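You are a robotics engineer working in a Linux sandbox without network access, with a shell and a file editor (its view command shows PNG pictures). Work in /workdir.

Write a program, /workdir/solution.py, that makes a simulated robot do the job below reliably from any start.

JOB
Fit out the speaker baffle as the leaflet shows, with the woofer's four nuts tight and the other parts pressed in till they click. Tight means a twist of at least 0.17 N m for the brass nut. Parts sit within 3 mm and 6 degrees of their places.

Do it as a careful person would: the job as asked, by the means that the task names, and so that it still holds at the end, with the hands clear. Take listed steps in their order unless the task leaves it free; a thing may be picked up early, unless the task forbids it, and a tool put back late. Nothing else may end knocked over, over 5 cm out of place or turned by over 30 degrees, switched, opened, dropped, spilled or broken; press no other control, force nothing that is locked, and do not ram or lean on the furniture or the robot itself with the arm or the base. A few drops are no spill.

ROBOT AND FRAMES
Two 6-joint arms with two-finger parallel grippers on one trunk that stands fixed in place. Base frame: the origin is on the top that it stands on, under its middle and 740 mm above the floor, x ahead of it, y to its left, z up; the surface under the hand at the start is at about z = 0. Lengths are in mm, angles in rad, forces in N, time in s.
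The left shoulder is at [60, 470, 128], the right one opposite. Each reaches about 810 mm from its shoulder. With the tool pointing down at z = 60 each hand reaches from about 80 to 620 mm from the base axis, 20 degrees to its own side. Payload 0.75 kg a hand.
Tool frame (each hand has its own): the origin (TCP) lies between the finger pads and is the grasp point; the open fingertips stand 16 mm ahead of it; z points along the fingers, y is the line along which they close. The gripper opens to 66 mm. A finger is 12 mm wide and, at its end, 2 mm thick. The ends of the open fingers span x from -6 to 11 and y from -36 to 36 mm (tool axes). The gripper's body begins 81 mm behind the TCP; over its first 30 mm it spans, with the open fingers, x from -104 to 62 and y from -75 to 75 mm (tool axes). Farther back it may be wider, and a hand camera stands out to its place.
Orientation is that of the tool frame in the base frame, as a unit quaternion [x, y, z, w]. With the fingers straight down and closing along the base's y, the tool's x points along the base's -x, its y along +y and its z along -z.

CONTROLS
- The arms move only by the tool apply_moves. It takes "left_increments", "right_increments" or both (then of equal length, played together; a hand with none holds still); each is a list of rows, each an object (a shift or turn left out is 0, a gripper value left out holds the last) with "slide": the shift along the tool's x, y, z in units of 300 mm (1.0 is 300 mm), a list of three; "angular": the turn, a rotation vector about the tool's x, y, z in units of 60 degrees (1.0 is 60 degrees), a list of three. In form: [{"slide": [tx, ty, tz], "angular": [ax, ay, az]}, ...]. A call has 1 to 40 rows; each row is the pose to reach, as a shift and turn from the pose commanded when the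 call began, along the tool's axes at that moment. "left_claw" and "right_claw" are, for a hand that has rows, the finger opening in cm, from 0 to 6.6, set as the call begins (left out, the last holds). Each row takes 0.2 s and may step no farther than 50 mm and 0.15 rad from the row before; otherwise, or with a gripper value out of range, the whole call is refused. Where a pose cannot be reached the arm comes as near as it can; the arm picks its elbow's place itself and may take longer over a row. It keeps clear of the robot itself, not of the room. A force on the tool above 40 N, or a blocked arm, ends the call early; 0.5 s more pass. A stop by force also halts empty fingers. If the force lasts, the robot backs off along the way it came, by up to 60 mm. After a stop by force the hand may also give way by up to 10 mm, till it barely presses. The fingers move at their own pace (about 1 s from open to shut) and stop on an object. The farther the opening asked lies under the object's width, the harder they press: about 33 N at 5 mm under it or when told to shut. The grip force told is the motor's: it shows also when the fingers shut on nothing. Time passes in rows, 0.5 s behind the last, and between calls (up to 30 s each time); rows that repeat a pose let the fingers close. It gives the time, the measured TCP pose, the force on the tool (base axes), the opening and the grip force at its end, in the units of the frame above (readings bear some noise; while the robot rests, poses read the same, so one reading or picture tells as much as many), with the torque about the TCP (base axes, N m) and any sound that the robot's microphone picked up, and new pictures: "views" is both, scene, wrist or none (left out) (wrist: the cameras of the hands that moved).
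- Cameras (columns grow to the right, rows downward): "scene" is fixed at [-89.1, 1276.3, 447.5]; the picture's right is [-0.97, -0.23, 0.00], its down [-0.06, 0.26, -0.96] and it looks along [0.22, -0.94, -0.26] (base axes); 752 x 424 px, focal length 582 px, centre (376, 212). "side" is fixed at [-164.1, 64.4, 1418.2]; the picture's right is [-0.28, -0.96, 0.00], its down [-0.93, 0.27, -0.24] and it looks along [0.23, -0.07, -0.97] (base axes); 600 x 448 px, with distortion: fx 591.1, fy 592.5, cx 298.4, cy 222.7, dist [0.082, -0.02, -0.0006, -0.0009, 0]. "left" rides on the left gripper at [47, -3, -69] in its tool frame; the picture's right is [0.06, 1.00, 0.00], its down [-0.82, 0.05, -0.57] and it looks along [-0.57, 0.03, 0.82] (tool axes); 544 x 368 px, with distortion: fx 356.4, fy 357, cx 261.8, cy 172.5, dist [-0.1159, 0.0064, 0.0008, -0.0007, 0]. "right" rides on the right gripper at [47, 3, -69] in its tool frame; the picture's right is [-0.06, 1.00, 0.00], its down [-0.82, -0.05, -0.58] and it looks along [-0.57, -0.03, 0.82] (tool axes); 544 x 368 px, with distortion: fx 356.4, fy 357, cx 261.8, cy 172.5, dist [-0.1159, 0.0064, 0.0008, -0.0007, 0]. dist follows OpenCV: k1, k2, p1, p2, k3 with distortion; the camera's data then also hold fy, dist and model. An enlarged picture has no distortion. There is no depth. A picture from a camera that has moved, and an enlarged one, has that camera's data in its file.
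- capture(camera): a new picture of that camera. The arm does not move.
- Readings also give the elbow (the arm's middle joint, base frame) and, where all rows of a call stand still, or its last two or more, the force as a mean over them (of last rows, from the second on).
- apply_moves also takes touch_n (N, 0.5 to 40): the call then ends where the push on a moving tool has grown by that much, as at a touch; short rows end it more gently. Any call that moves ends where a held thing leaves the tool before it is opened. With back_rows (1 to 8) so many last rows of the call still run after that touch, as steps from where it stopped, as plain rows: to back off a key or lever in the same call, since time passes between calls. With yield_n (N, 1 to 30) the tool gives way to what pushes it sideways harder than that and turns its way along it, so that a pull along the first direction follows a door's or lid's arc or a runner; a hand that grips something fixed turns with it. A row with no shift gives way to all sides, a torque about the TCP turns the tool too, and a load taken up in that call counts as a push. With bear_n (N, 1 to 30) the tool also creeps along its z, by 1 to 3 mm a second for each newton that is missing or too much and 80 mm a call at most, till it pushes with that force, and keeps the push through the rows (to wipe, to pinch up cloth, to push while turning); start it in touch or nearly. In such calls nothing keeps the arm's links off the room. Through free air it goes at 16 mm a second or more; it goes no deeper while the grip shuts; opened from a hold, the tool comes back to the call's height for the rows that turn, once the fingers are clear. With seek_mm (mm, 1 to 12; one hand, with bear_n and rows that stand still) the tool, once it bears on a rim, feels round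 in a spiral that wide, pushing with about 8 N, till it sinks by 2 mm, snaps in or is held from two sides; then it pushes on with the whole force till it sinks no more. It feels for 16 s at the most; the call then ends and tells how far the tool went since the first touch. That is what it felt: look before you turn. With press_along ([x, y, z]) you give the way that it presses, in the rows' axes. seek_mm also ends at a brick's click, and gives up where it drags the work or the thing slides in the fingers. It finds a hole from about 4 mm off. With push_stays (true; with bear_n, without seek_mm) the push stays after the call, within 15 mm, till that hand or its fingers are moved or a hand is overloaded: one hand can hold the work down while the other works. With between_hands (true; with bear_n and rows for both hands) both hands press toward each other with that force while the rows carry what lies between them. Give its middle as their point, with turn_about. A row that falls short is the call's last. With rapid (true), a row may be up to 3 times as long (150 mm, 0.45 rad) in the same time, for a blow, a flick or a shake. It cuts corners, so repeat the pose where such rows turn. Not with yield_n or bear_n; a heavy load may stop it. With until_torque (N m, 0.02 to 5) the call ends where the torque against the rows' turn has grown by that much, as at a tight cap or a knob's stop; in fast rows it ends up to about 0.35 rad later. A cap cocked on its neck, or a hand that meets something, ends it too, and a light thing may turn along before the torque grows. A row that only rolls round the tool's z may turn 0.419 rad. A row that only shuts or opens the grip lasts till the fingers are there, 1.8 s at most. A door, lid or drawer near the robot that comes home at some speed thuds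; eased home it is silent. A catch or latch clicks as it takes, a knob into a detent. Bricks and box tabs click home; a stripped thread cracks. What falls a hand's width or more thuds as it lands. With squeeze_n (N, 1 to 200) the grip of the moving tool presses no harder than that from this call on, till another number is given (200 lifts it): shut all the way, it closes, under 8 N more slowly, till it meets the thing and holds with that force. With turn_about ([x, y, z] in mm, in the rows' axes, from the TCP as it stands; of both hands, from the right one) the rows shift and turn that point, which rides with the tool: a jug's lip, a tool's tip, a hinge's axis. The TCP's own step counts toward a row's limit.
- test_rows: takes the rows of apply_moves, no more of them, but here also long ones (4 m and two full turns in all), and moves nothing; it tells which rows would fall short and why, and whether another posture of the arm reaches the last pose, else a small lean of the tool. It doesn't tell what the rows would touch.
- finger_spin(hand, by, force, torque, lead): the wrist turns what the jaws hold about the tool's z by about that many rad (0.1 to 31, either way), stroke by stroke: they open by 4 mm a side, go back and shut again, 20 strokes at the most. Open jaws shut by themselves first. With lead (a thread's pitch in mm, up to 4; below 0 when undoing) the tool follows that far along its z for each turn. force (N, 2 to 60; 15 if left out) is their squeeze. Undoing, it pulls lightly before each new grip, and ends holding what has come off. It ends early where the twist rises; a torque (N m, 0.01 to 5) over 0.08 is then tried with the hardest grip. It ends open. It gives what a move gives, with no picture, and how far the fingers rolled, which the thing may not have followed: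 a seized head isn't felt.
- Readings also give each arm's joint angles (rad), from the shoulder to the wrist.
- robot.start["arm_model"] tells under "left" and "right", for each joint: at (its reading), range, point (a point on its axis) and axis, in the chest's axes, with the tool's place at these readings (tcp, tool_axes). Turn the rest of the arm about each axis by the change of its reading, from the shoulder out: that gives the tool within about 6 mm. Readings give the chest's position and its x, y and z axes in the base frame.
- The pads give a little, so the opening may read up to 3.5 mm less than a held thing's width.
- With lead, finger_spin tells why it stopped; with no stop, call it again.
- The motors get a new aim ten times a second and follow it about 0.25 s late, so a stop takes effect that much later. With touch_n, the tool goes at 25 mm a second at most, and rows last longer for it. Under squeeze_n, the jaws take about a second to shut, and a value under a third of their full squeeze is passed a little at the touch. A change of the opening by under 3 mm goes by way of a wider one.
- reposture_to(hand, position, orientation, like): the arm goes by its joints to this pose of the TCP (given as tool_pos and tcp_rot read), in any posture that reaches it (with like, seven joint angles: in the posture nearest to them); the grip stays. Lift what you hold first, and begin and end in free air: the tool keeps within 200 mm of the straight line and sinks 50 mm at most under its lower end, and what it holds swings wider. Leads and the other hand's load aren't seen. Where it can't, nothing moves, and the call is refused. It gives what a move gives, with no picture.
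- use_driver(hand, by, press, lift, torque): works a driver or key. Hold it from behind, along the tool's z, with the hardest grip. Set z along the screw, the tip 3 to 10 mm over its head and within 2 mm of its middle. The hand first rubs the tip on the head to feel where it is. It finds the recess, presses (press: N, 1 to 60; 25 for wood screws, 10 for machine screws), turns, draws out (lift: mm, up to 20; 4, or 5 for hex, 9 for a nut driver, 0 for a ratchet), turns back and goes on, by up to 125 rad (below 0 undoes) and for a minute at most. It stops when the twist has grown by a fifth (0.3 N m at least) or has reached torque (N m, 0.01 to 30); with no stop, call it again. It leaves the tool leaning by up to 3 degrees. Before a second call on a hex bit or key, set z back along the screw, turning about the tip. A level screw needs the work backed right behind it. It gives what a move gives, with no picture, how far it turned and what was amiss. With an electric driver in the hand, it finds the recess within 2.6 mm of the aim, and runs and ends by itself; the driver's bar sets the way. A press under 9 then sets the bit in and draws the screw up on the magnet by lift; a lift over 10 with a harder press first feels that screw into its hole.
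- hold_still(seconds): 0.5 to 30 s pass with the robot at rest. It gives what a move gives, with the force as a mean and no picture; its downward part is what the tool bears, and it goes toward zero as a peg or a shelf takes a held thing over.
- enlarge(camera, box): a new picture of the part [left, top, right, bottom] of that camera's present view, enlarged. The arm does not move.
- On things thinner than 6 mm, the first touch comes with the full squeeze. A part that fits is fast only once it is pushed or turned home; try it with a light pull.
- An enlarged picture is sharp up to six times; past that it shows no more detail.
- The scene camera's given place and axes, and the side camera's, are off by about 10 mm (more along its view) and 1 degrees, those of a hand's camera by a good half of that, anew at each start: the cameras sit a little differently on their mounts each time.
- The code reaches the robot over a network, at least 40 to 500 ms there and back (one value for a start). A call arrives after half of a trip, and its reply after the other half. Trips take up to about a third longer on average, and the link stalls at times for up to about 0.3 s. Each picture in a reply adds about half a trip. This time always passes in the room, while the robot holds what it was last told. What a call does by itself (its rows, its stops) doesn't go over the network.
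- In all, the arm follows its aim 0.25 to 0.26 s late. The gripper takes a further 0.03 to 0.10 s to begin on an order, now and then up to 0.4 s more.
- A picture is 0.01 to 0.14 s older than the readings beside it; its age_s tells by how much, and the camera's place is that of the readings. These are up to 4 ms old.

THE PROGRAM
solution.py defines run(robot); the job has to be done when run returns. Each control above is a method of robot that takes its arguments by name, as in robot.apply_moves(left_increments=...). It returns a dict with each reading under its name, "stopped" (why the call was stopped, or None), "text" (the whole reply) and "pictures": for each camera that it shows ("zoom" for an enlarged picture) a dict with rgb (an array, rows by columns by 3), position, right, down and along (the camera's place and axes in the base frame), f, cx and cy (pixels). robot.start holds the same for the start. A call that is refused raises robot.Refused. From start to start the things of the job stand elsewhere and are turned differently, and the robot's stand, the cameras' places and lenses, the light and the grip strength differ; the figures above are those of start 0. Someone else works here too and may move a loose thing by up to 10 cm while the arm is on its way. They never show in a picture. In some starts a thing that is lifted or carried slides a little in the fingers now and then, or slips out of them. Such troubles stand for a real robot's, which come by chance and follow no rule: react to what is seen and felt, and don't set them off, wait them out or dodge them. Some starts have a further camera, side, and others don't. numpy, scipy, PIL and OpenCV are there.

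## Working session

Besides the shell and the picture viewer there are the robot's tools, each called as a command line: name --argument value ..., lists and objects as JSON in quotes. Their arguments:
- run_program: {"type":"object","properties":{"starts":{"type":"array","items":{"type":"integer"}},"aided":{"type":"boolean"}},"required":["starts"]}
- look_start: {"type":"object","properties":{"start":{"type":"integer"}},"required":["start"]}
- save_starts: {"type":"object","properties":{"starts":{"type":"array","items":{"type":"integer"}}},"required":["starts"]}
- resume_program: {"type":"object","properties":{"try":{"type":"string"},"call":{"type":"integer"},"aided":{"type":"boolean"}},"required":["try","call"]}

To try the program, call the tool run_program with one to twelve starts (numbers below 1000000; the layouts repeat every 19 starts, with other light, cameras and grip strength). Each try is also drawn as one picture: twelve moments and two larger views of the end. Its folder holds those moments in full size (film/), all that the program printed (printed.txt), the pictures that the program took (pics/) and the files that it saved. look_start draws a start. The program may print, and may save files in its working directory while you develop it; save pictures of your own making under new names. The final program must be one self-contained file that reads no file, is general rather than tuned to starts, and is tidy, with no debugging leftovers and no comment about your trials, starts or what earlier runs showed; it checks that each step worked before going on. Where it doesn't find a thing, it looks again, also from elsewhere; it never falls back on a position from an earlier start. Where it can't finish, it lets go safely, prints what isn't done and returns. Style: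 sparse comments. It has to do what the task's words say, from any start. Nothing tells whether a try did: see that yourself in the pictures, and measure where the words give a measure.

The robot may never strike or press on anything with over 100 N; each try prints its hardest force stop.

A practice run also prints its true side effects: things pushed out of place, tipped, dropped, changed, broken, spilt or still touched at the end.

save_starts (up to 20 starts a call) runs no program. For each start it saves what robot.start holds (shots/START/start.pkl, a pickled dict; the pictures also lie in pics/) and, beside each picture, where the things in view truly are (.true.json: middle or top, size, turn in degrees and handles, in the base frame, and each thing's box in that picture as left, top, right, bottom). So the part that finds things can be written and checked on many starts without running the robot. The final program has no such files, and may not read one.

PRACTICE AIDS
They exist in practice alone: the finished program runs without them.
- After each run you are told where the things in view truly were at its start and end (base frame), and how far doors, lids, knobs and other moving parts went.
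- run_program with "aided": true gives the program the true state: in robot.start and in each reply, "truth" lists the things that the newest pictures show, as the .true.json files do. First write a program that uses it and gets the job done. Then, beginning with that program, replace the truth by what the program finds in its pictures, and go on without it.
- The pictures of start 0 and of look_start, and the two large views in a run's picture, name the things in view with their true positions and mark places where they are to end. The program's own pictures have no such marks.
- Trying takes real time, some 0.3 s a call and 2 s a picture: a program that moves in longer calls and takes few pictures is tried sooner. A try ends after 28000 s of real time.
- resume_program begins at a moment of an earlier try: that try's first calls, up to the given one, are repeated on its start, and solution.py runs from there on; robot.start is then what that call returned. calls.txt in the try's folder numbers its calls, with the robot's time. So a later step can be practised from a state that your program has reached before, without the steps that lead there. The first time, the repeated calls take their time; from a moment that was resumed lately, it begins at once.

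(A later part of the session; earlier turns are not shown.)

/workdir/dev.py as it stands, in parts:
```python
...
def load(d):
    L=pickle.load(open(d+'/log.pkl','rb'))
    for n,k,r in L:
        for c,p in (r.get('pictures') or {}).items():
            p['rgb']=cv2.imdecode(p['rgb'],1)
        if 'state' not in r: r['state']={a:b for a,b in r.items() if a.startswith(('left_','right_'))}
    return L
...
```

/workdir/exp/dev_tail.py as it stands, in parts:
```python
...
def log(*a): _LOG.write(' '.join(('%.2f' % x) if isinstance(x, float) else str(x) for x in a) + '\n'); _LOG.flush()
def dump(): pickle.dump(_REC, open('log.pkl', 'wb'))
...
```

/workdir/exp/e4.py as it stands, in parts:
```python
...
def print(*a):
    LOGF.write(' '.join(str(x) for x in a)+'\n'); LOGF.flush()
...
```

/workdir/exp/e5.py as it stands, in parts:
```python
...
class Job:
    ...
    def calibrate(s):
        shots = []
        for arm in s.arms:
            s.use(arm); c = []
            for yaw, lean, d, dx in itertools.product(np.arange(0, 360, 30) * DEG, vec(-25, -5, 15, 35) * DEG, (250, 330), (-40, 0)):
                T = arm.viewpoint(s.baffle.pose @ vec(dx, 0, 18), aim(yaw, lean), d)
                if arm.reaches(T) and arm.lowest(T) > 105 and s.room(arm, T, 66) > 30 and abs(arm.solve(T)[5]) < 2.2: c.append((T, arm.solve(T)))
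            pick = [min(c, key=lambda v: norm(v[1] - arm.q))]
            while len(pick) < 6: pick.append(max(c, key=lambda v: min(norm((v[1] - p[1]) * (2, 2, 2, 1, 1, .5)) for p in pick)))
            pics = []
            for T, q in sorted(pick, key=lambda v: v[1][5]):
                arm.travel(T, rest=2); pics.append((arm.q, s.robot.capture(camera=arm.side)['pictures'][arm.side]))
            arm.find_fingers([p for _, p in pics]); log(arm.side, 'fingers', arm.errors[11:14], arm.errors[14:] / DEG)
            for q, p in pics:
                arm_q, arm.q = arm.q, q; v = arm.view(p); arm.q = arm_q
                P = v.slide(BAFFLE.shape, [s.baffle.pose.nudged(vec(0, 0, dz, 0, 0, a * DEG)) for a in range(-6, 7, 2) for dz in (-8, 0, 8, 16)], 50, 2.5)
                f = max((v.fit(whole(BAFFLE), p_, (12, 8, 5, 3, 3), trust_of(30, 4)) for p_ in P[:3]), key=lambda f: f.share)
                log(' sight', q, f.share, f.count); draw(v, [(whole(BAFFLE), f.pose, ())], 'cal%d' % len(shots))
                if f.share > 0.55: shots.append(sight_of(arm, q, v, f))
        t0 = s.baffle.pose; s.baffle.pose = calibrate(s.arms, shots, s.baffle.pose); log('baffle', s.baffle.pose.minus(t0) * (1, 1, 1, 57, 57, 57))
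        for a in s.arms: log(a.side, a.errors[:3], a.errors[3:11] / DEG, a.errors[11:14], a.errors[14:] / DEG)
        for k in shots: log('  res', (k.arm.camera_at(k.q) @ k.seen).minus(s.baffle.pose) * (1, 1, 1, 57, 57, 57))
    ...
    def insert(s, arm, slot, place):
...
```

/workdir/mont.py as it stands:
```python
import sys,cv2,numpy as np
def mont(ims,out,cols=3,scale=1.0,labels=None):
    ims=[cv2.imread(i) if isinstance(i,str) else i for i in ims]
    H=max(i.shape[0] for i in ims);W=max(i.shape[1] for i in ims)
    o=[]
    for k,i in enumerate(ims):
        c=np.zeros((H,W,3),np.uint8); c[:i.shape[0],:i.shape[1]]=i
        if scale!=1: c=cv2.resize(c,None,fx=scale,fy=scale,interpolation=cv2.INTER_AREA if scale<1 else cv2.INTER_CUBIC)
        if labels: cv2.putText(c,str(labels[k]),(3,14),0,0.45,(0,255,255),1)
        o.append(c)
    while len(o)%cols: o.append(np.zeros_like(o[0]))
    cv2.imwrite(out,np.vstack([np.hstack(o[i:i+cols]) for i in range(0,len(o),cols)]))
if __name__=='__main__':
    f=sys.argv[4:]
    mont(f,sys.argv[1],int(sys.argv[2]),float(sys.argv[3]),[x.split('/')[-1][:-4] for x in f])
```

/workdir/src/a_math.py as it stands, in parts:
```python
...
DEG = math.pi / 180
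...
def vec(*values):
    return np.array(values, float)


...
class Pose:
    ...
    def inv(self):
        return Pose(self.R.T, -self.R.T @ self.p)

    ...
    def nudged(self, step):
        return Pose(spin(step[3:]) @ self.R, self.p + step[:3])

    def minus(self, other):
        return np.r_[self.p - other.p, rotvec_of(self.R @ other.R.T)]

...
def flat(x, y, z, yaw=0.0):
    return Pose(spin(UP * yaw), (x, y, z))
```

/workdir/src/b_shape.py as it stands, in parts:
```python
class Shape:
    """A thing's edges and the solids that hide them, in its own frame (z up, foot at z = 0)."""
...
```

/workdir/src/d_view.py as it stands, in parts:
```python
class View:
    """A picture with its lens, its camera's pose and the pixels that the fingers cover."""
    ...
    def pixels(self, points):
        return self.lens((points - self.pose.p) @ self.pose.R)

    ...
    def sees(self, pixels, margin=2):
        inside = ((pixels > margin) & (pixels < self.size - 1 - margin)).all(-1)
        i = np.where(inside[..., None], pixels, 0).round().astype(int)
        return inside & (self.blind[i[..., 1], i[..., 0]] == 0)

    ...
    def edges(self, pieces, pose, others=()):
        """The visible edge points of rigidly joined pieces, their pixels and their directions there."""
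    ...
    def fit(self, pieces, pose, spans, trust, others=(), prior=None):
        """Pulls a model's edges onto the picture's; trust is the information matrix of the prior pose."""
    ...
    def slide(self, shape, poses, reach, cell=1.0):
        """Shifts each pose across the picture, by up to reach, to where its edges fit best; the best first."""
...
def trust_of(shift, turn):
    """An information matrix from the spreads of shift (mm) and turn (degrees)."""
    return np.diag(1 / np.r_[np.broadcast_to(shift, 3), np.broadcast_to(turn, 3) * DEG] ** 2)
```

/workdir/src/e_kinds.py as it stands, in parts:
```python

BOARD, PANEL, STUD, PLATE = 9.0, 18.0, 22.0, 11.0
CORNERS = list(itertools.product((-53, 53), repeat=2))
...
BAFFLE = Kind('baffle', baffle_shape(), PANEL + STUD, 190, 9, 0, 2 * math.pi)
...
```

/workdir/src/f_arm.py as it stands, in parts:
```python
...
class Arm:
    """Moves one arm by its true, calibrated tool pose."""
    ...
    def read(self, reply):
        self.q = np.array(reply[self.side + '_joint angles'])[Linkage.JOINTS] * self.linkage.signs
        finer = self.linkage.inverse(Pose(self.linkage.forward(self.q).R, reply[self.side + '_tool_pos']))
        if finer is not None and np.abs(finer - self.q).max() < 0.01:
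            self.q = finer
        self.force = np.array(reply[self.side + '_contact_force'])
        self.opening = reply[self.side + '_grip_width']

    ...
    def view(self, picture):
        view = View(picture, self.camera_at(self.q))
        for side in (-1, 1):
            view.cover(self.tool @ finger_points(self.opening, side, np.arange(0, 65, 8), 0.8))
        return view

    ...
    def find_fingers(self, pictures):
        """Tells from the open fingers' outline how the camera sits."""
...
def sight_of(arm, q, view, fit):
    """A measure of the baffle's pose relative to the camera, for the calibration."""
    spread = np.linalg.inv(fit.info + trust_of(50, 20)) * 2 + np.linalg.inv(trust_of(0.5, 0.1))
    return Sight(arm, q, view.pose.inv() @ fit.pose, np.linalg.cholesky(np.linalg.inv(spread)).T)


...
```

```bash
cd /workdir; cut -c1-420 runs/008_start4/out.txt | head -75
```

```text
left fingers [-2.9 -1.9 -1.3] [ 0.1  0.1 -0.1]
 sight [-0.4 -0.2  2.  -0.6  1.1 -1.7] 0.85 444
 sight [-1.5 -0.8  2.4  0.4  1.3 -1. ] 0.79 714
 sight [-0.8  0.   1.4 -0.2  1.9 -0.8] 0.87 565
 sight [-0.1 -0.9  2.5 -0.4  1.3  1. ] 0.84 663
 sight [-1.2 -0.1  2.   0.6  1.1  1.7] 0.87 450
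 sight [-0.   0.1  1.6 -0.4  1.6  2.1] 0.88 682
right fingers [-1.9  2.1 -9. ] [0.2 0.3 0.3]
 sight [ 1.   0.3  1.4  0.3  1.1 -0.7] 0.72 576
 sight [ 1.   0.5  1.1  0.2  1.1 -0.6] 0.74 512
 sight [ 1.1  0.7  0.9  0.2  1.2 -0.5] 0.74 466
 sight [ 1.3  0.7  1.  -0.1  1.1  0.3] 0.76 422
 sight [ 1.3  0.4  1.3 -0.1  1.1  0.3] 0.72 560
 sight [ 1.4  0.7  0.8 -0.4  1.3  1. ] 0.73 510
baffle [-6.1  3.9  0.   0.   0.   0.6]
left [ 0.4  1.8 -4.6] [ 0.9  0.4 -0.5 -0.2  3.4 -2.4  0.1  0.1] [-2.7 -1.5 -1. ] [ 0.3 -0.2 -0.1]
right [-0.4 -1.8 -3.1] [-0.6 -0.4 -0.1  3.8 -1.1  3.1  0.2  0.4] [-1.5  2.  -8.7] [0.2 0.  0.3]
  res [-0.2  0.4  0.3  0.1 -0.  -0.1]
  res [ 0.8 -0.8 -0.2 -0.   0.1 -0.1]
  res [-0.3 -0.2  0.1 -0.1  0.3 -0. ]
  res [-0.2  0.4 -0.3  0.1  0.   0.1]
  res [ 0.  -0.1  0.2 -0.1  0.2 -0. ]
  res [ 0.1  0.2  0.  -0.2  0.1  0.1]
  res [ 0.2  0.4 -0.1  0.1 -0.2 -0. ]
  res [-0.1 -0.   0.1 -0.  -0.   0. ]
  res [-0.1 -0.4 -0.  -0.1  0.1  0. ]
  res [-0.2  0.1 -0.1  0.  -0.   0.1]
  res [-0.  -0.   0.1  0.1  0.  -0.1]
  res [ 0.3  0.1  0.1 -0.1  0.1 -0. ]
woofer left seen [-10.4   4.9  -5.4  -0.    0.3   0.7] 0.71 612
 at grasp [-0.2 -0.8  0.6] [ 0.2 -0.7  2.9]
 grip 55.70 26.30 [ 0.1 -0.5  1.4] left joints allow a turn about the tool's z of: [2.793, -3.142]
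 in hand [-0.5  0.1  0.6  0.1 -0.2  0.2] [ 0.7  0.2 52.9] 0.62 238
 baffle [-0.4  0.7  0.6] [-0.  0. -0.] 0.96 57
 settled [-0.3  0.3  1. ] [ 5.3 -4.  -4.9]
 in hand [ 0.   0.  -0.1 -0.  -0.   0.1] [ 0.7  0.2 52.8] 0.61 237
 baffle [ 0.3 -0.6 -0.1] [-0.   0.1  0.1] 0.84 39
 settled [-0.2  0.3 -1.2] [ 0.1  0.5 -3.1]
  seek t 97.20 off [ 0.9  2.  -1.6] F [ 0.  -0.2  4.7] M [-5. 17. -3.] w 55.70 left joints allow a turn about the tool's z of: [3.491, -2.618] | the left tool went since the first touch: [0.8, -0.1, -16.3] | stopped in row 5 (left hand): it sank and bears again, or is held from two sides; the commanded pose is now the measured one
 truth [([315.0, 180.0, 29.0], 0, -90.0, [9.0, 49.0]), ([316.0, 261.0, 62.0], 0, -90.0, [33.0, 91.0])]
brass nut left seen [-10.9   3.4  -9.   -1.9   1.8   0. ] 0.69 99
 at grasp [-0.3  0.3  0.4] [-0.1  1.4  3. ]
 grip 20.60 25.70 [0.6 0.8 1.2] left joints allow a turn about the tool's z of: [2.967, -3.142]
 in hand [ 0.1 -0.1 -2.1  0.6  2.6  0. ] [ 0.8 -0.2 18.4] 0.76 62
 baffle [-0.2 -0.6  2. ] [-0.   0.8 -0.1] 0.70 284
 settled [ 0.4  1.2 -0.4] [ 3.6 -3.1  0.7]
 in hand [ 0.3  0.3 -0.2 -0.8  0.7  0. ] [ 1.1  0.2 18.2] 0.79 62
 baffle [ 0.5 -0.2 -0.3] [-0.2  0.7  0.1] 0.73 187
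 settled [-0.5 -0.2  1.1] [-3.1  3.4 -2. ]
  seek t 135.20 off [12.2  5.2 -2.4] F [0.2 0.4 4.8] M [ 4. 13.  2.] w 20.80 left joints allow a turn about the tool's z of: [3.142, -2.793] | the left tool went since the first touch: [3.1, -2.2, -11.7] | stopped in row 5 (left hand): it sank and bears again, or is held from two sides; the commanded pose is now the measured one
  spin t 173.90 off [-0.5  1.6 -2. ] F [-0.6  0.5 -0.2] M [-13.  -8.   2.] w 54.50 stops so far: 1, the hardest at 44 N | stopped: the force on the tool passed its limit at 44 N (the readings are from after the stop); the commanded pose is now the measured one | fingers rolled: 2.635 | strokes: 4
 truth [([320.0, 176.0, 29.0], 0, -91.0, [9.0, 49.0]), ([274.0, 474.0, 18.0], 0, -124.0, [9.0, 26.0]), ([167.0, 608.0, 9.0], 0, 11.0, [0.0, 17.0]), ([244.0, 307.0, 42.0], 180, 38.0, [33.0, 50.0]), ([327.0, 542.0, 18.0], 0, 109.0, [9.0, 26.0])]
brass nut left seen [-12.4   3.4  -7.5  -2.6   0.9   0. ] 0.64 99
 at grasp [-0.9 -0.3 -1.1] [0.2 0.4 3.7]
 grip 20.40 25.90 [-1.3  0.8 -0.4] left joints allow a turn about the tool's z of: [2.967, -2.967] | stops so far: 1, the hardest at 44 N
 in hand [-0.7  0.2  0.4  0.1  2.4  0.1] [ 0.9  0.3 22.5] 0.74 60
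 baffle [ 3.4 -4.  -1.5] [-0.3  0.2 -0.7] 0.36 151
 settled [ 0.2 -0.   0.2] [ 4.4 -2.6 -1.6]
 in hand [ 0.6 -0.  -0.6 -0.2  0.8 -0. ] [ 1.5  0.3 21.9] 0.78 62
 baffle [-0.2 -0.1 -1.1] [-0.1  0.3  0.4] 0.38 117
 settled [-0.2 -0.  -0.6] [ 0.7 -0.6  0.9]
  seek t 225.50 off [1.4 4.  0.6] F [-1.3  1.1  5.6] M [-1. -5. -1.] w 20.40 left joints allow a turn about the tool's z of: [2.967, -3.142] | the left tool went since the first touch: [0.9, -0.5, -2.7] | stops so far: 1, the hardest at 44 N | stopped in row 5 (left hand): it sank and bears again, or is held from two sides; the commanded pose is now the measured one
  spin t 324.00 off [ 7.5 -5.9 11.4] F [ 1.8 -1.8 -0.4] M [ 1. 10.  2.] w 65.40 stops so far: 1, the hardest at 44 N | fingers rolled: 8.255 | strokes: 6
  spin t 329.10 off [ 9.2 -9.6 11.6] F [-1.9 -2.4 -1. ] M [-5.  8.  1.] w 0.30 stops so far: 1, the hardest at 44 N | fingers rolled: 0.0 | strokes: 0 | stopped: the jaws are shut, and hold nothing
 truth [([321.0, 174.0, 29.0], 0, -91.0, [9.0, 49.0]), ([274.0, 474.0, 18.0], 0, -124.0, [9.0, 26.0]), ([377.0, 308.0, 49.0], 0, -51.0, [40.0, 57.0]), ([246.0, 306.0, 42.0], 180, 38.0, [33.0, 50.0]), ([327.0, 542.0, 18.0], 0, 109.0, [9.0, 26.0])]
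brass nut left seen [-9.3  3.5 -9.  -0.7  2.3 -0. ] 0.68 98
 at grasp [-0.1  1.1  0.5] [1.3 0.6 2.8]
 grip 20.90 25.70 [0.2 1.  0.7] left joints allow a turn about the tool's z of: [2.793, -3.142] | stops so far: 1, the hardest at 44 N
 in hand [ 0.1  0.2 -1.2 -0.1  2.4  0. ] [ 1.4  0.2 19.8] 0.82 61
 baffle [ 3.2 -1.2 -0.2] [-0.2 -0.5 -0.4] 0.46 289
 settled [ 0.7  0.6 -0. ] [ 2.7 -4.3 -0.5]
 in hand [-0.3 -0.   0.3  0.1 -0.3  0. ] [ 1.1  0.2 20.1] 0.77 61
 baffle [0.4 0.8 1.8] [ 0.4 -0.1 -0.3] 0.70 175
 settled [ 0.2 -0.2  0.2] [ 3.6 -4.3 -1.9]
  seek t 359.00 off [-5.2  8.7 -0.2] F [ 3.  -2.5  4.4] M [15. 14. -3.] w 20.30 left joints allow a turn about the tool's z of: [3.142, -2.967] | the left tool went since the first touch: [3.6, -2.9, -10.0] | stops so far: 1, the hardest at 44 N | stopped in row 5 (left hand): it sank and bears again, or is held from two sides; the commanded pose is now the measured one
```

```bash
cd /workdir; sed -e 's/[a-z]* joints allow a turn[^]]*]//; s/stops so far[^|]*//; s/the commanded pose is now the measured one//' runs/008_start4/out.txt | tail -n +76 | cut -c1-330; echo; sed -e 's/[a-z]* joints allow a turn[^]]*]//; s/stops so far[^|]*//; s/the commanded pose is now the measured one//' runs/008_start6/out.txt | tail -n +30 | grep -v "settled\|in hand\|at grasp" | cut -c1-330; ls runs/008_start4
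```

```text
  spin t 381.90 off [ 1.5 -0.2 -2.5] F [1.7 0.7 4. ] M [23. -2.  0.] w 4.40 | fingers rolled: 2.793 | strokes: 2 | stopped: the grip shut on nothing
 truth [([321.0, 175.0, 29.0], 0, -91.0, [9.0, 49.0]), ([241.0, 219.0, 42.0], 180, 85.0, [33.0, 50.0]), ([377.0, 308.0, 49.0], 0, -51.0, [40.0, 57.0]), ([246.0, 306.0, 42.0], 180, 38.0, [33.0, 50.0]), ([327.0, 542.0, 18.0], 0, 109.0, [9.0, 26.0])]
brass nut left seen [ -9.8   5.9 -10.   -0.3   2.2   0. ] 0.65 99
 at grasp [ 0.1 -0.5 -1.1] [1.1 0.2 2.8]
 grip 20.70 26.00 [-0.2 -0.3  0.1]  | 
 in hand [ 0.7  0.2 -1.3  0.4  2.6  0. ] [ 2.5  0.1 20.3] 0.85 59
 baffle [-0.1 -0.1 -1.1] [ 0.1 -0.2 -0. ] 0.77 142
 settled [0.2 0.2 0.5] [ 2.1 -1.3  0.8]
 in hand [ 0.4  0.  -0.3 -0.2  0.8  0. ] [ 2.9  0.2 20. ] 0.80 61
 baffle [ 0.1 -0.  -0.2] [ 0.2 -0.5  0. ] 0.75 120
 settled [-0.6  0.2 -0.3] [ 0.1 -0.3  2.4]
  seek t 430.30 off [ 0.6 -2.6 -0.4] F [-2.   2.2  2.9] M [ -1. -15.   1.] w 20.60  | the left tool went since the first touch: [1.1, -1.2, -3.2] | | stopped in row 5 (left hand): it sank and bears again, or is held from two sides; 
  spin t 498.50 off [16.8 -1.7 -3.1] F [-0.4 -0.2  1.1] M [ 5. 11. -1.] w 0.10 | fingers rolled: 4.433 | strokes: 3 | stopped: the grip shut on nothing
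 truth [([311.0, 185.0, 29.0], 0, -89.0, [9.0, 49.0]), ([230.0, 225.0, 42.0], 180, 87.0, [33.0, 50.0]), ([361.0, 321.0, 49.0], 0, -48.0, [40.0, 57.0]), ([231.0, 313.0, 42.0], 180, 40.0, [33.0, 50.0]), ([363.0, 215.0, 48.0], 0, 48.0, [40.0, 57.0])]
no plan port tube
no plan tweeter
no plan crossover board
no plan large coil
no plan small coil
resistor right seen [-2.   4.1 -5.7  0.7 -0.6  1.2] 0.75 105
 at grasp [-0.2 -0.4  0.8] [-0.2  1.   3. ]
 grip 10.90 26.10 [-0.2  0.1  1.3]  | 
 in hand [-0.2  0.3  0.  -0.4 -0.3 -1.6] [ 1.3  0.3 21.5] 0.70 62
 baffle [0.7 1.  1.1] [ 0.  -0.1  1. ] 0.41 199
 settled [1.  0.7 0.3] [1.3 6.4 2.1]
 in hand [ 0.1 -0.4  0.  -0.2  0.2  1.3] [ 1.4 -0.1 21.5] 0.54 60
 baffle [-0.3 -0.9 -1.3] [ 0.1 -0.2  0.3] 0.30 115
 settled [-1.   0.6  0.4] [-0.5  0.9  1.6]
  seek t 543.20 off [ -0.4   0.6 -10.9] F [-0.1 -0.6  4.4] M [ 4. -4. -1.] w 10.90  | the right tool went since the first touch: [-1.0, 0.6, -7.5] | | stopped in row 5 (right hand): it sank and bears again, or is held from two sides; 
 truth [([311.0, 185.0, 29.0], 0, -89.0, [9.0, 49.0]), ([245.0, 55.0, 41.0], 0, -90.0, [33.0, 48.0])]
small capacitor left seen [-3.4  5.  -7.1 -0.6  0.   0. ] 0.70 145
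 at grasp [ 0.6 -0.3 -0.3] [ 1.7 -2.   2.4]
 grip 14.50 25.90 [ 1.2 -1.4  2. ]  | 
 in hand [ 0.4  0.1  0.1  0.2 -0.7 -0. ] [ 0.2  0.1 24.8] 0.77 67
 baffle [-0.5  1.4 -1.1] [ 0.3  0.4 -0.3] 0.28 146
 settled [ 0.1 -0.2 -0.7] [-3.4  5.7 -0.7]
 in hand [-0.   0.  -0.  -0.1 -0.1 -0. ] [ 0.2  0.1 24.8] 0.73 67
 baffle [-0.3  0.4 -0.7] [0.1 0.1 0. ] 0.32 120
 settled [0.  0.  0.2] [-1.3  5.  -0.5]
  seek t 595.80 off [ 9.6  0.3 -9.1] F [-5.3  7.6  7.8] M [-4. -1.  4.] w 14.50  | the left tool went since the first touch: [8.2, 7.8, -0.1] | 
 truth [([311.0, 185.0, 29.0], 0, -89.0, [9.0, 49.0]), ([279.0, 61.0, 46.0], 0, 16.0, [33.0, 59.0])]
no plan large capacitor

woofer left seen [-5.6  2.8 -5.6  0.1  0.4  0.4] 0.66 671
 grip 55.10 24.70 [ 0.2 -0.7  1.2] 
 baffle [ 0.2 -0.1  0.3] [-0.  0.  0.] 0.79 66
 baffle [-0.1 -0.5  0.5] [0.1 0.1 0.1] 0.80 129
  seek t 106.40 off [ 2.4  3.9 -2.3] F [-1.3 -1.1  1.6] M [ 41. -45.  14.] w 55.10  | the left tool went since the first touch: [-1.5, 5.5, -18.5] | stopped in row 5 (left hand): it sank and bears again, or is held from two sides; 
 truth [([315.0, 80.0, 29.0], 0, -90.0, [9.0, 49.0]), ([316.0, 162.0, 62.0], 0, -90.0, [33.0, 91.0])]
brass nut left seen [-4.6  0.7 -7.7  0.6  2.7 -0. ] 0.60 99
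 grip 20.40 24.60 [0.4 0.2 1.1] 
 baffle [0.7 0.1 1.1] [ 0.1  0.3 -0.4] 0.68 352
 baffle [ 0.3  0.  -0.2] [-0.5 -0.2 -0.1] 0.64 187
  seek t 153.20 off [ 2.  -0.7 -1.8] F [ 5.7  1.  11.9] M [15. 19. -4.] w 20.40  | the left tool went since the first touch: [0.7, -1.2, -3.8]
  spin t 217.50 off [-0.2 -1.1 -1.6] F [-1.2  1.8 -0.3] M [-10.  -9.   0.] w 33.30 fingers rolled: 7.889 | strokes: 9
  spin t 291.50 off [ 0.9  1.  -1.1] F [-1.4  0.7  0. ] M [-8.  0.  4.] w 53.60 fingers rolled: 16.842 | strokes: 7
  spin t 372.70 off [-0.3  7.2 -4.3] F [ 0.2 -0.6  0.4] M [-11. -12.  -2.] w 14.80 fingers rolled: 3.246 | strokes: 3 | stopped: the grip shut on nothing
 truth [([320.0, 72.0, 29.0], 0, -90.0, [9.0, 49.0]), ([452.0, 224.0, 18.0], 0, -29.0, [9.0, 26.0]), ([143.0, 160.0, 9.0], 0, -64.0, [0.0, 17.0]), ([267.0, 207.0, 46.0], 0, 119.0, [37.0, 54.0]), ([102.0, 360.0, 9.0], 0, 102.0, [0.0, 17.0])]
brass nut left seen [-3.1 -2.1 -9.8  2.3  0.4  0. ] 0.62 98
 grip 20.50 24.90 [2.1 0.7 0.6] 
 baffle [ 1.5 -0.1  4.4] [ 0.3 -0.4 -0.7] 0.13 145
 baffle [-0.7 -1.2 -0. ] [-0.   0.   0.8] 0.14 100
  seek t 410.70 off [ 2.4 -1.5 -6.3] F [0.3 2.2 2.6] M [ -4. -13.   0.] w 20.20  | the left tool went since the first touch: [0.9, -2.1, -10.9] | stopped in row 5 (left hand): it sank and bears again, or is held from two sides; 
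  spin t 432.40 off [ 4.4 -3.1 -4.8] F [ 2.3 -1.5  1.9] M [11.  0. -2.] w 4.20 fingers rolled: 2.618 | strokes: 2 | stopped: the grip shut on nothing
 truth [([320.0, 72.0, 29.0], 0, -90.0, [9.0, 49.0]), ([452.0, 224.0, 18.0], 0, -29.0, [9.0, 26.0]), ([366.0, 308.0, 20.0], 90, 106.0, [6.0, 34.0]), ([267.0, 207.0, 46.0], 0, 119.0, [37.0, 54.0]), ([102.0, 360.0, 9.0], 0, 102.0, [0.0, 17.0])]
brass nut left seen [-3.2  1.5 -9.2  2.9  0.4 -0. ] 0.62 99
 grip 20.60 25.00 [1.8 1.1 2.1] 
 baffle [ 1.3 -1.5 -0.6] [-0.3  0.1 -0.5] 0.39 209
 baffle [1.6 0.  0.8] [ 1.   0.5 -1. ] 0.54 128
  seek t 481.00 off [ 2.4 -5.8 -6.7] F [-6.   2.3  5.9] M [-16. -20.   4.] w 19.50  | the left tool went since the first touch: [0.8, -0.8, -3.7]
  spin t 533.00 off [  0.8 -10.8   8.9] F [-1.1 -1.5 -1.1] M [-8. -8.  3.] w 65.20 stopped: the force on the tool changed by as much as was asked;  | fingers rolled: 4.102 | strokes: 3
Traceback (most recent call last):
  File "solution.py", line 845, in run
    s.pick(arm, thing, G, op); s.insert(arm, slot, place)
                               ~~~~~~~~^^^^^^^^^^^^^^^^^^
  File "solution.py", line 832, in insert
    arm.line(arm.tool.shifted(-arm.tool.axis * 60), rest=2); thing.pose = s.baffle.pose @ place; s.done.append((thing, place))
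    ~~~~~~~~^^^^^^^^^^^^^^^^^^^^^^^^^^^^^^^^^^^^^^^^^^^^^^^
  File "solution.py", line 594, in line
    self.follow(self.route(self.tool, goal, stride), **args)
                ~~~~~~~~~~^^^^^^^^^^^^^^^^^^^^^^^^^
  File "solution.py", line 585, in route
    return [self.joints(start.nudged(step * i / n)) for i in range(1, n + 1)]
            ~~~~~~~~~~~^^^^^^^^^^^^^^^^^^^^^^^^^^^^
  File "solution.py", line 578, in joints
    raise Setback('the %s hand cannot reach there' % self.side)
<run_path>.Setback: the left hand cannot reach there

calls.txt
film
film.png
log.pkl
o_014_cal0.jpg
o_014_cal1.jpg
o_014_cal2.jpg
o_014_cal3.jpg
o_014_cal4.jpg
o_014_cal5.jpg
o_027_cal10.jpg
o_027_cal11.jpg
o_027_cal6.jpg
o_027_cal7.jpg
o_027_cal8.jpg
o_027_cal9.jpg
o_030_seewoofer.jpg
o_035_hoverwoofer.jpg
o_039_hoverwoofer.jpg
o_042_inwoofer.jpg
o_045_donewoofer.jpg
o_047_seebrass_nut.jpg
o_052_hoverbrass_nut.jpg
o_058_hoverbrass_nut.jpg
o_062_inbrass_nut.jpg
o_066_donebrass_nut.jpg
o_068_seebrass_nut.jpg
o_074_hoverbrass_nut.jpg
o_077_hoverbrass_nut.jpg
o_080_inbrass_nut.jpg
o_085_donebrass_nut.jpg
o_087_seebrass_nut.jpg
o_092_hoverbrass_nut.jpg
o_095_hoverbrass_nut.jpg
o_098_inbrass_nut.jpg
o_102_donebrass_nut.jpg
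o_104_seebrass_nut.jpg
o_109_hoverbrass_nut.jpg
o_112_hoverbrass_nut.jpg
o_115_inbrass_nut.jpg
o_119_donebrass_nut.jpg
o_122_seeresistor.jpg
o_127_hoverresistor.jpg
o_133_hoverresistor.jpg
o_140_inresistor.jpg
o_143_doneresistor.jpg
o_146_seesmall_capacitor.jpg
o_153_hoversmall_capacitor.jpg
o_157_hoversmall_capacitor.jpg
o_161_insmall_capacitor.jpg
o_164_donesmall_capacitor.jpg
out.txt
pics
printed.txt
solution.py
```

```bash
cd /workdir; d=runs/008_start4; python3 mont.py tmp/m.png 4 0.9 $d/o_014_cal0.jpg $d/o_030_seewoofer.jpg $d/o_035_hoverwoofer.jpg $d/o_045_donewoofer.jpg $d/o_052_hoverbrass_nut.jpg $d/o_058_hoverbrass_nut.jpg $d/o_062_inbrass_nut.jpg $d/o_066_donebrass_nut.jpg $d/o_077_hoverbrass_nut.jpg $d/o_080_inbrass_nut.jpg $d/o_085_donebrass_nut.jpg $d/o_119_donebrass_nut.jpg; cat $d/calls.txt | sed -n 58,68p | cut -c1-250; ls $d/pics | wc -l; python3 -c "
import pickle;L=pickle.load(open('$d/log.pkl','rb'));print([t['name'] for t in L[0][2]['truth']])"
```

```text
58 128.7 s apply_moves
59 130.0 s apply_moves
60 135.2 s apply_moves
61 135.5 s capture
62 173.9 s finger_spin
63 175.2 s apply_moves
64 177.0 s apply_moves
65 177.4 s enlarge
66 188.5 s apply_moves
67 188.9 s enlarge
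68 190.8 s apply_moves
102
['speaker baffle', 'woofer', 'brass nut', 'brass nut', 'brass nut', 'brass nut', 'tweeter', 'port tube', 'crossover board', 'large coil', 'small coil', 'large capacitor', 'small capacitor', 'resistor', 'speaker board', 'speaker leaflet']
```

View /workdir/tmp/m.png

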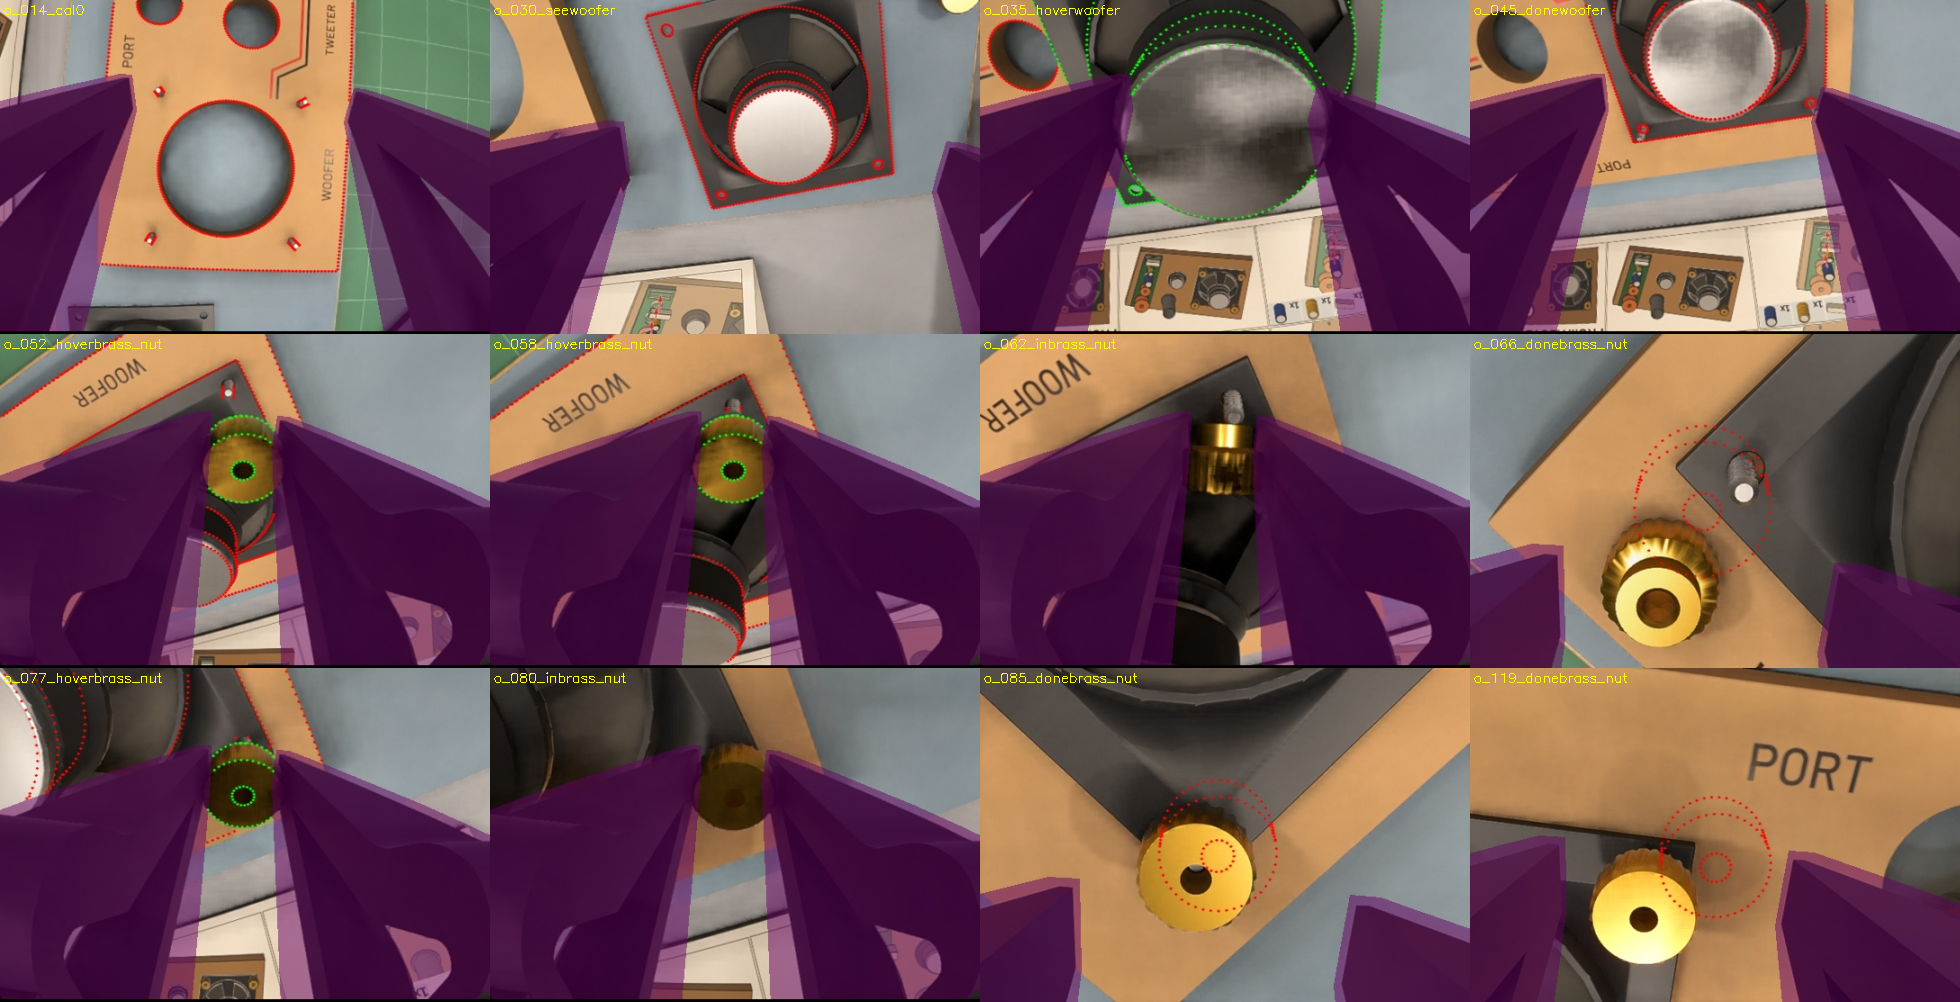

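```bash
cd /workdir; for d in runs/008_start4 runs/008_start6; do ls -l --time-style=full-iso $d | awk '{print $7,$9}' | sort | sed -n '2,4p;$p'; ls -l --time-style=full-iso $d/pics | awk '{print $7,$9}' | sort | sed -n '2p;20p;40p;60p;$p'; done; ls -l --time-style=full-iso runs/005_*/out.txt runs/005_*/calls.txt runs/005_*/log.pkl 2>/dev/null | awk '{print $7,$9}'; ps aux | head -20 | cut -c1-150; nproc
```

```text
00:00:00.000000000 calls.txt
00:00:00.000000000 film.png
00:00:09.393968359 o_035_hoverwoofer.jpg
23:59:49.271943503 o_030_seewoofer.jpg
00:00:00.000000000 000_left.json
00:00:00.000000000 017_left.json
00:00:00.000000000 053_left.json
00:00:00.000000000 099_left.json
00:00:00.000000000 192_zoom.png
00:00:00.000000000 calls.txt
00:00:00.000000000 film.png
00:00:11.753968472 o_037_hoverwoofer.jpg
23:59:46.763661657 o_030_seewoofer.jpg
00:00:00.000000000 000_left.json
00:00:00.000000000 017_left.json
00:00:00.000000000 056_left.json
00:00:00.000000000 104_left.json
00:00:00.000000000 127_left.png
00:00:00.000000000 runs/005_start0/calls.txt
23:24:17.269865370 runs/005_start0/log.pkl
23:24:12.177865127 runs/005_start0/out.txt
00:00:00.000000000 runs/005_start1/calls.txt
23:22:20.709859792 runs/005_start1/log.pkl
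23:22:14.197859481 runs/005_start1/out.txt
00:00:00.000000000 runs/005_start16/calls.txt
23:22:15.065859522 runs/005_start16/log.pkl
23:22:10.373859298 runs/005_start16/out.txt
00:00:00.000000000 runs/005_start5/calls.txt
23:21:54.405858533 runs/005_start5/log.pkl
23:21:49.245858287 runs/005_start5/out.txt
00:00:00.000000000 runs/005_start7/calls.txt
23:22:12.245859387 runs/005_start7/log.pkl
23:22:07.529859162 runs/005_start7/out.txt
USER       PID %CPU %MEM    VSZ   RSS TTY      STAT START   TIME COMMAND
root         1  0.6  0.3  67188 13120 ?        S<Ll Dec21   0:34 /process_api --firecracker-init --addr 0.0.0.0:2024 --max-ws-buffer-size 32768 --bloc
root         2  0.0  0.0      0     0 ?        S    Dec21   0:00 [kthreadd]
root         3  0.0  0.0      0     0 ?        S    Dec21   0:00 [pool_workqueue_release]
root         4  0.0  0.0      0     0 ?        I<   Dec21   0:00 [kworker/R-rcu_gp]
root         5  0.0  0.0      0     0 ?        I<   Dec21   0:00 [kworker/R-sync_wq]
root         6  0.0  0.0      0     0 ?        I<   Dec21   0:00 [kworker/R-kvfree_rcu_reclaim]
root         7  0.0  0.0      0     0 ?        I<   Dec21   0:00 [kworker/R-slub_flushwq]
root         8  0.0  0.0      0     0 ?        I<   Dec21   0:00 [kworker/R-netns]
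root        10  0.0  0.0      0     0 ?        I<   Dec21   0:00 [kworker/0:0H-kblockd]
root        13  0.0  0.0      0     0 ?        I<   Dec21   0:00 [kworker/R-mm_percpu_wq]
root        14  0.0  0.0      0     0 ?        S    Dec21   0:00 [ksoftirqd/0]
root        15  0.0  0.0      0     0 ?        I    Dec21   0:01 [rcu_preempt]
root        16  0.0  0.0      0     0 ?        S    Dec21   0:00 [rcu_exp_par_gp_kthread_worker/0]
root        17  0.0  0.0      0     0 ?        S    Dec21   0:00 [rcu_exp_gp_kthread_worker]
root        18  0.0  0.0      0     0 ?        S    Dec21   0:00 [migration/0]
root        19  0.0  0.0      0     0 ?        I<   Dec21   0:00 [kworker/R-vmap_drain]
root        20  0.0  0.0      0     0 ?        I<   Dec21   0:00 [kworker/R-vmap_drain_helpers]
root        21  0.0  0.0      0     0 ?        S    Dec21   0:00 [cpuhp/0]
root        22  0.0  0.0      0     0 ?        S    Dec21   0:00 [cpuhp/1]
2
```

```bash
cd /workdir; for d in runs/008_start4 runs/008_start6; do echo $d; for f in $d/o_*.jpg; do n=$(basename $f | cut -c3-5); echo -n "$(date -r $f +%M:%S)/$(grep "^$((10#$n-1)) " $d/calls.txt | awk '{print int($2)}') "; done; echo; done
```

```text
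runs/008_start4
58:52/34 58:52/34 58:53/34 58:53/34 58:53/34 58:54/34 59:24/59 59:24/59 59:22/59 59:23/59 59:23/59 59:23/59 59:49/75 00:09/85 00:19/90 00:43/97 00:53/101 01:06/109 01:23/119 01:36/126 02:01/135 04:38/177 04:49/188 05:01/201 05:09/204 06:22/225 10:37/332 10:49/338 11:06/348 11:13/351 11:30/359 12:43/385 12:54/395 13:12/405 13:19/409 14:11/430 16:35/502 16:52/514 17:12/524 17:30/532 18:01/543 18:09/547 18:26/559 18:48/571 18:58/576 20:13/596 20:20/599 
runs/008_start6
58:47/27 58:48/27 58:48/27 58:49/27 58:49/27 58:50/27 59:23/57 59:23/57 59:21/57 59:22/57 59:22/57 59:23/57 59:46/72 00:11/85 00:18/88 01:13/106 01:21/110 01:34/118 01:47/128 01:58/132 03:01/153 11:22/376 11:33/383 11:50/394 12:02/402 12:26/411 13:39/436 13:48/442 14:03/452 14:13/458 15:28/481 
```

```bash
cd /workdir; sed -i 's/BOARD, PANEL, STUD, PLATE = 9.0, 18.0, 22.0, 11.0/BOARD, PANEL, STUD, PLATE = 9.0, 24.0, 16.0, 11.0/' src/e_kinds.py; cat > lib.py <<'E'
import glob,pickle,sys,os
for _f in sorted(glob.glob('/workdir/src/*.py')): exec(compile(open(_f).read(),_f,'exec'))
from mont import mont
np.set_printoptions(precision=2,suppress=True,linewidth=170)
def load(d):
    L=pickle.load(open(d+'/log.pkl','rb'))
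    for n,k,r in L:
        for c,p in (r.get('pictures') or {}).items(): p['rgb']=cv2.imdecode(p['rgb'],1)
    return L
class Fake:
    def __init__(s,L): s.start=L[0][2]
def over(view, items, scale=1, gamma=1):
    im=(255*(view.rgb[:, :, ::-1]/255)**gamma).astype(np.uint8); m=view.blind>0; im[m]=im[m]//2+np.uint8([50,0,50]); im=cv2.resize(im,None,fx=scale,fy=scale)
    for k,(pieces,pose,others) in enumerate(items):
        for x,y in view.edges(pieces,pose,others)[1]: cv2.circle(im,(int(((x+.5)*scale-.5)*8),int(((y+.5)*scale-.5)*8)),7,[(0,0,255),(0,255,0),(255,0,255),(255,255,0)][k%4],-1,cv2.LINE_AA,3)
    return im
E
cat > tmp/t9.py <<'E'
import sys; sys.path.insert(0,'/workdir')
from lib import *
W=lambda k:[(k.shape,Pose())]
out=[]
for run in ('runs/008_start4','runs/008_start6'):
    L=load(run); arms={h:Arm(Fake(L),h) for h in ('left','right')}; T0=L[0][2]['truth']; b=[t for t in T0 if t['name']=='speaker baffle'][0]; B=flat(*b['centre'][:2],9,b['yaw']*DEG)
    pics=[]; last=L[0][2]
    for i,(n,k,r) in enumerate(L):
        if 'left_tool_pos' in r: last=r
        if n in('capture','enlarge'):
            a=arms[k['camera']]; a.read(last); pics.append((i,a,last,list(r['pictures'].values())[0],r.get('truth'),n))
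    S=[]
    for a in arms.values():
        P=[p for p in pics[:12] if p[1] is a]; a.find_fingers([p[3] for p in P])
        for i,_,st,p,T,n in P:
            a.read(st); v=a.view(p); C=v.slide(BAFFLE.shape,[B.nudged(vec(0,0,dz,0,0,x*DEG)) for x in range(-6,7,2) for dz in (-8,0,8)],50,2.5)
            f=max((v.fit(W(BAFFLE),c,(12,8,5,3,3),trust_of(30,4)) for c in C[:3]),key=lambda f:f.share); S.append(sight_of(a,a.q,v,f))
    E=calibrate(list(arms.values()),S,B); print(E.minus(B)*(1,1,1,57,57,57))
    for a in arms.values(): print(a.errors[:3],a.errors[3:11]/DEG,a.errors[11:14])
    for i,a,st,p,T,n in pics[12:]:
        a.read(st); v=a.view(p); out.append((run,i,n,v,T,a.tool,a.opening,E@B.inv()))
ims=[]
for run,i,n,v,T,tool,w,D in out:
    if n=='enlarge' and (run[-1],i+1) in (('4',47),('4',68),('4',87),('4',104),('4',85),('4',66)): ims.append(over(v,[],1,.8))
mont(ims,'tmp/m.png',3,1.1)
pickle.dump([(run,i,n,dict(v.__dict__,pose=(v.pose.R,v.pose.p)),T,(tool.R,tool.p),w,(D.R,D.p)) for run,i,n,v,T,tool,w,D in out],open('tmp/v8.pkl','wb'))
E
time python3 tmp/t9.py
```

```text
[-6.14  3.78  0.    0.    0.    0.59]
[0.41 1.8  1.2 ] [ 0.87  0.35 -0.57 -0.19  3.41 -2.37  0.09  0.07] [-2.7  -1.55 -1.06]
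[-0.41 -1.79  2.42] [-0.61 -0.48 -0.1   3.78 -1.03  3.13  0.17  0.37] [-1.56  2.04 -8.76]
[-2.87  1.42  0.    0.    0.    0.31]
[0.9  0.25 0.82] [ 0.13 -0.13 -0.2   0.73  1.43  2.33  0.12  0.09] [-7.1  -2.94  4.42]
[-0.9  -0.25 -1.67] [ 0.4  -0.26 -0.46  0.08 -0.35 -2.79  0.06  0.13] [-4.26 -4.03  5.  ]
real	0m19.897s
user	0m17.209s
sys	0m2.005s
```

View /workdir/tmp/m.png

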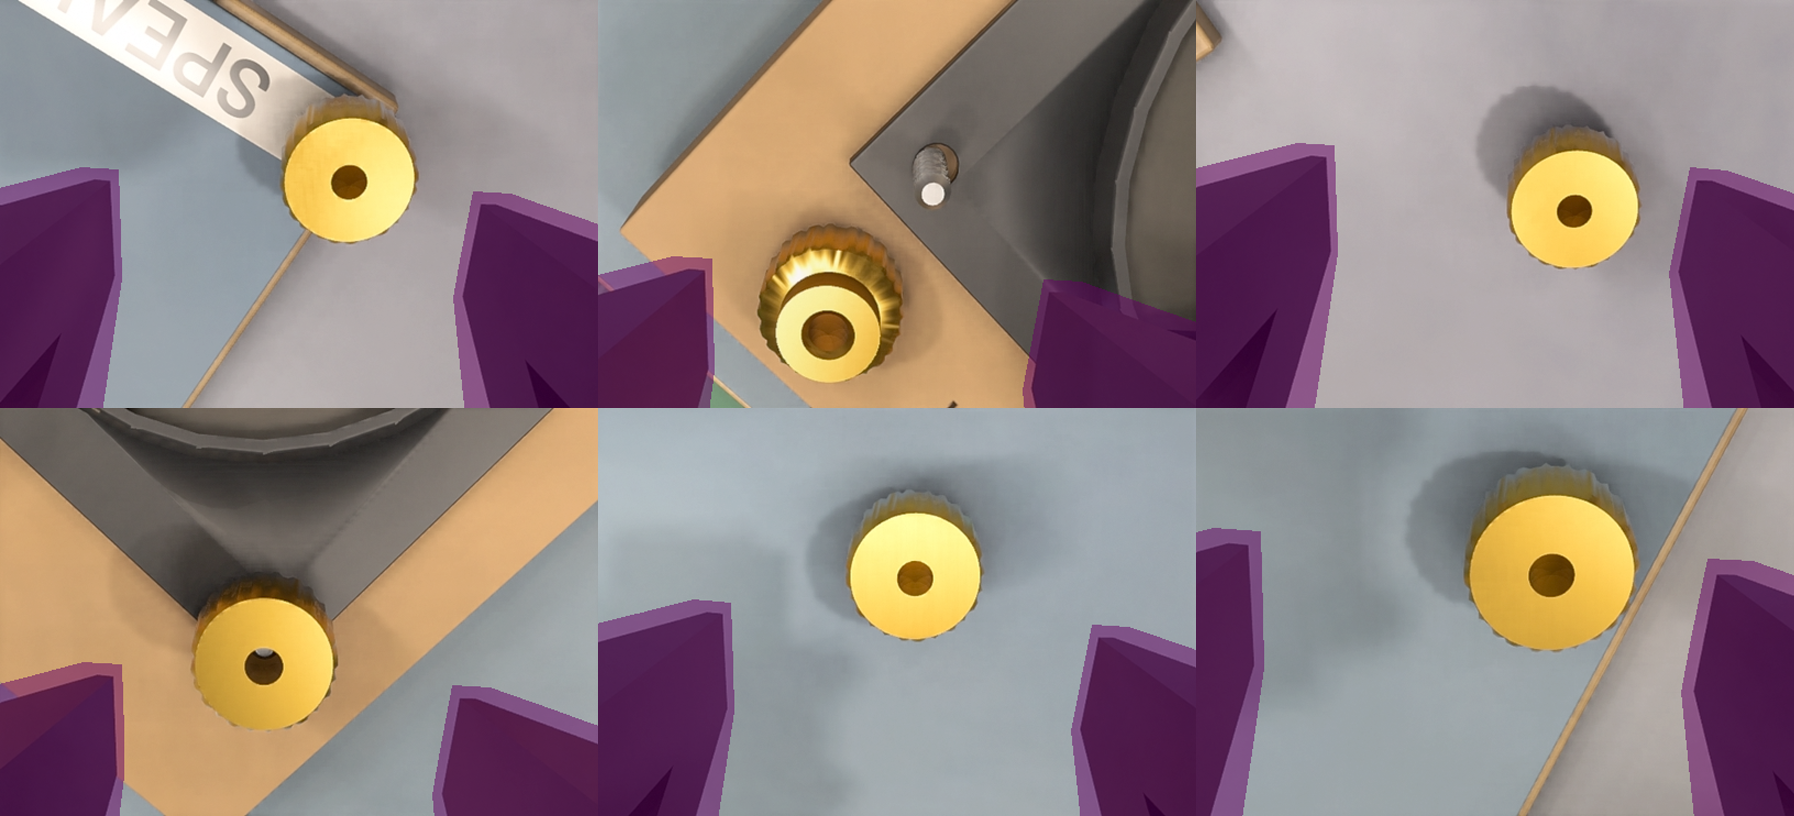

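```bash
cd /workdir; cat > tmp/t10.py <<'E'
import sys; sys.path.insert(0,'/workdir')
from lib import *
D=pickle.load(open('tmp/v8.pkl','rb'))
def mk(d):
    v=View.__new__(View); v.__dict__.update(d); v.pose=Pose(*d['pose']); return v
def ring(v,c,r):
    f=v.fit([(Shape().ring(r,0,pitch=.3),Pose())],Pose(p=c),(10,6,4,3),trust_of(30,.01))
    return f.pose.p, r*(v.pose.p[2]-c[2])/(v.pose.p[2]-f.pose.p[2]), round(f.share,2)
for run,i,n,d,T,tool,w,Dd in D:
    v=mk(d)
    if n!='enlarge': continue
    for t in T:
        if t['name']!='brass nut' or t['tilt'] not in (0,180): continue
        c=Pose(*Dd)@np.array(t['centre']); c[2]=t['foot_top_z'][1]
        if not v.sees(v.pixels(c),60): continue
        R=(10.3,2.8) if t['tilt']==0 else (7.5,3.8)
        P=v.slide(Shape().ring(R[0],0,pitch=.7).ring(R[1],0,pitch=.5),[Pose(p=c)],10,.4)[0]
        print(run[-1],i,t['tilt'],c[2],[ring(v,P.p,r)[1:] for r in R])
E
python3 tmp/t10.py | sed 's/np.float64//g' | cut -c1-120
```

```text
4 46 0 26.0 [((10.333061475766739), (0.97)), ((2.8585084240974736), (0.99))]
4 65 180 50.0 [((7.606161805443775), (0.96)), ((3.8754289931198813), (0.99))]
4 67 0 17.0 [((10.346598622206665), (0.96)), ((2.8569713899773403), (0.99))]
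4 84 0 57.0 [((10.250839311080576), (0.81)), ((2.8425664099938364), (0.98))]
4 86 0 26.0 [((10.325052514609851), (0.96)), ((2.8620893859272964), (0.99))]
4 103 0 26.0 [((10.32558010703646), (0.93)), ((2.8795723319364908), (0.98))]
4 118 0 57.0 [((10.32215425494252), (0.98)), ((2.8223108061821187), (0.99))]
6 48 0 26.0 [((10.33590677529049), (0.93)), ((2.824363303724624), (0.98))]
6 66 0 54.0 [((10.382001877037686), (0.93)), ((2.8331681870978027), (0.91))]
6 68 0 17.0 [((10.356890071461697), (0.93)), ((2.85264844295403), (0.95))]
6 89 0 26.0 [((10.298200410662611), (0.9)), ((2.793758010414979), (0.97))]
```

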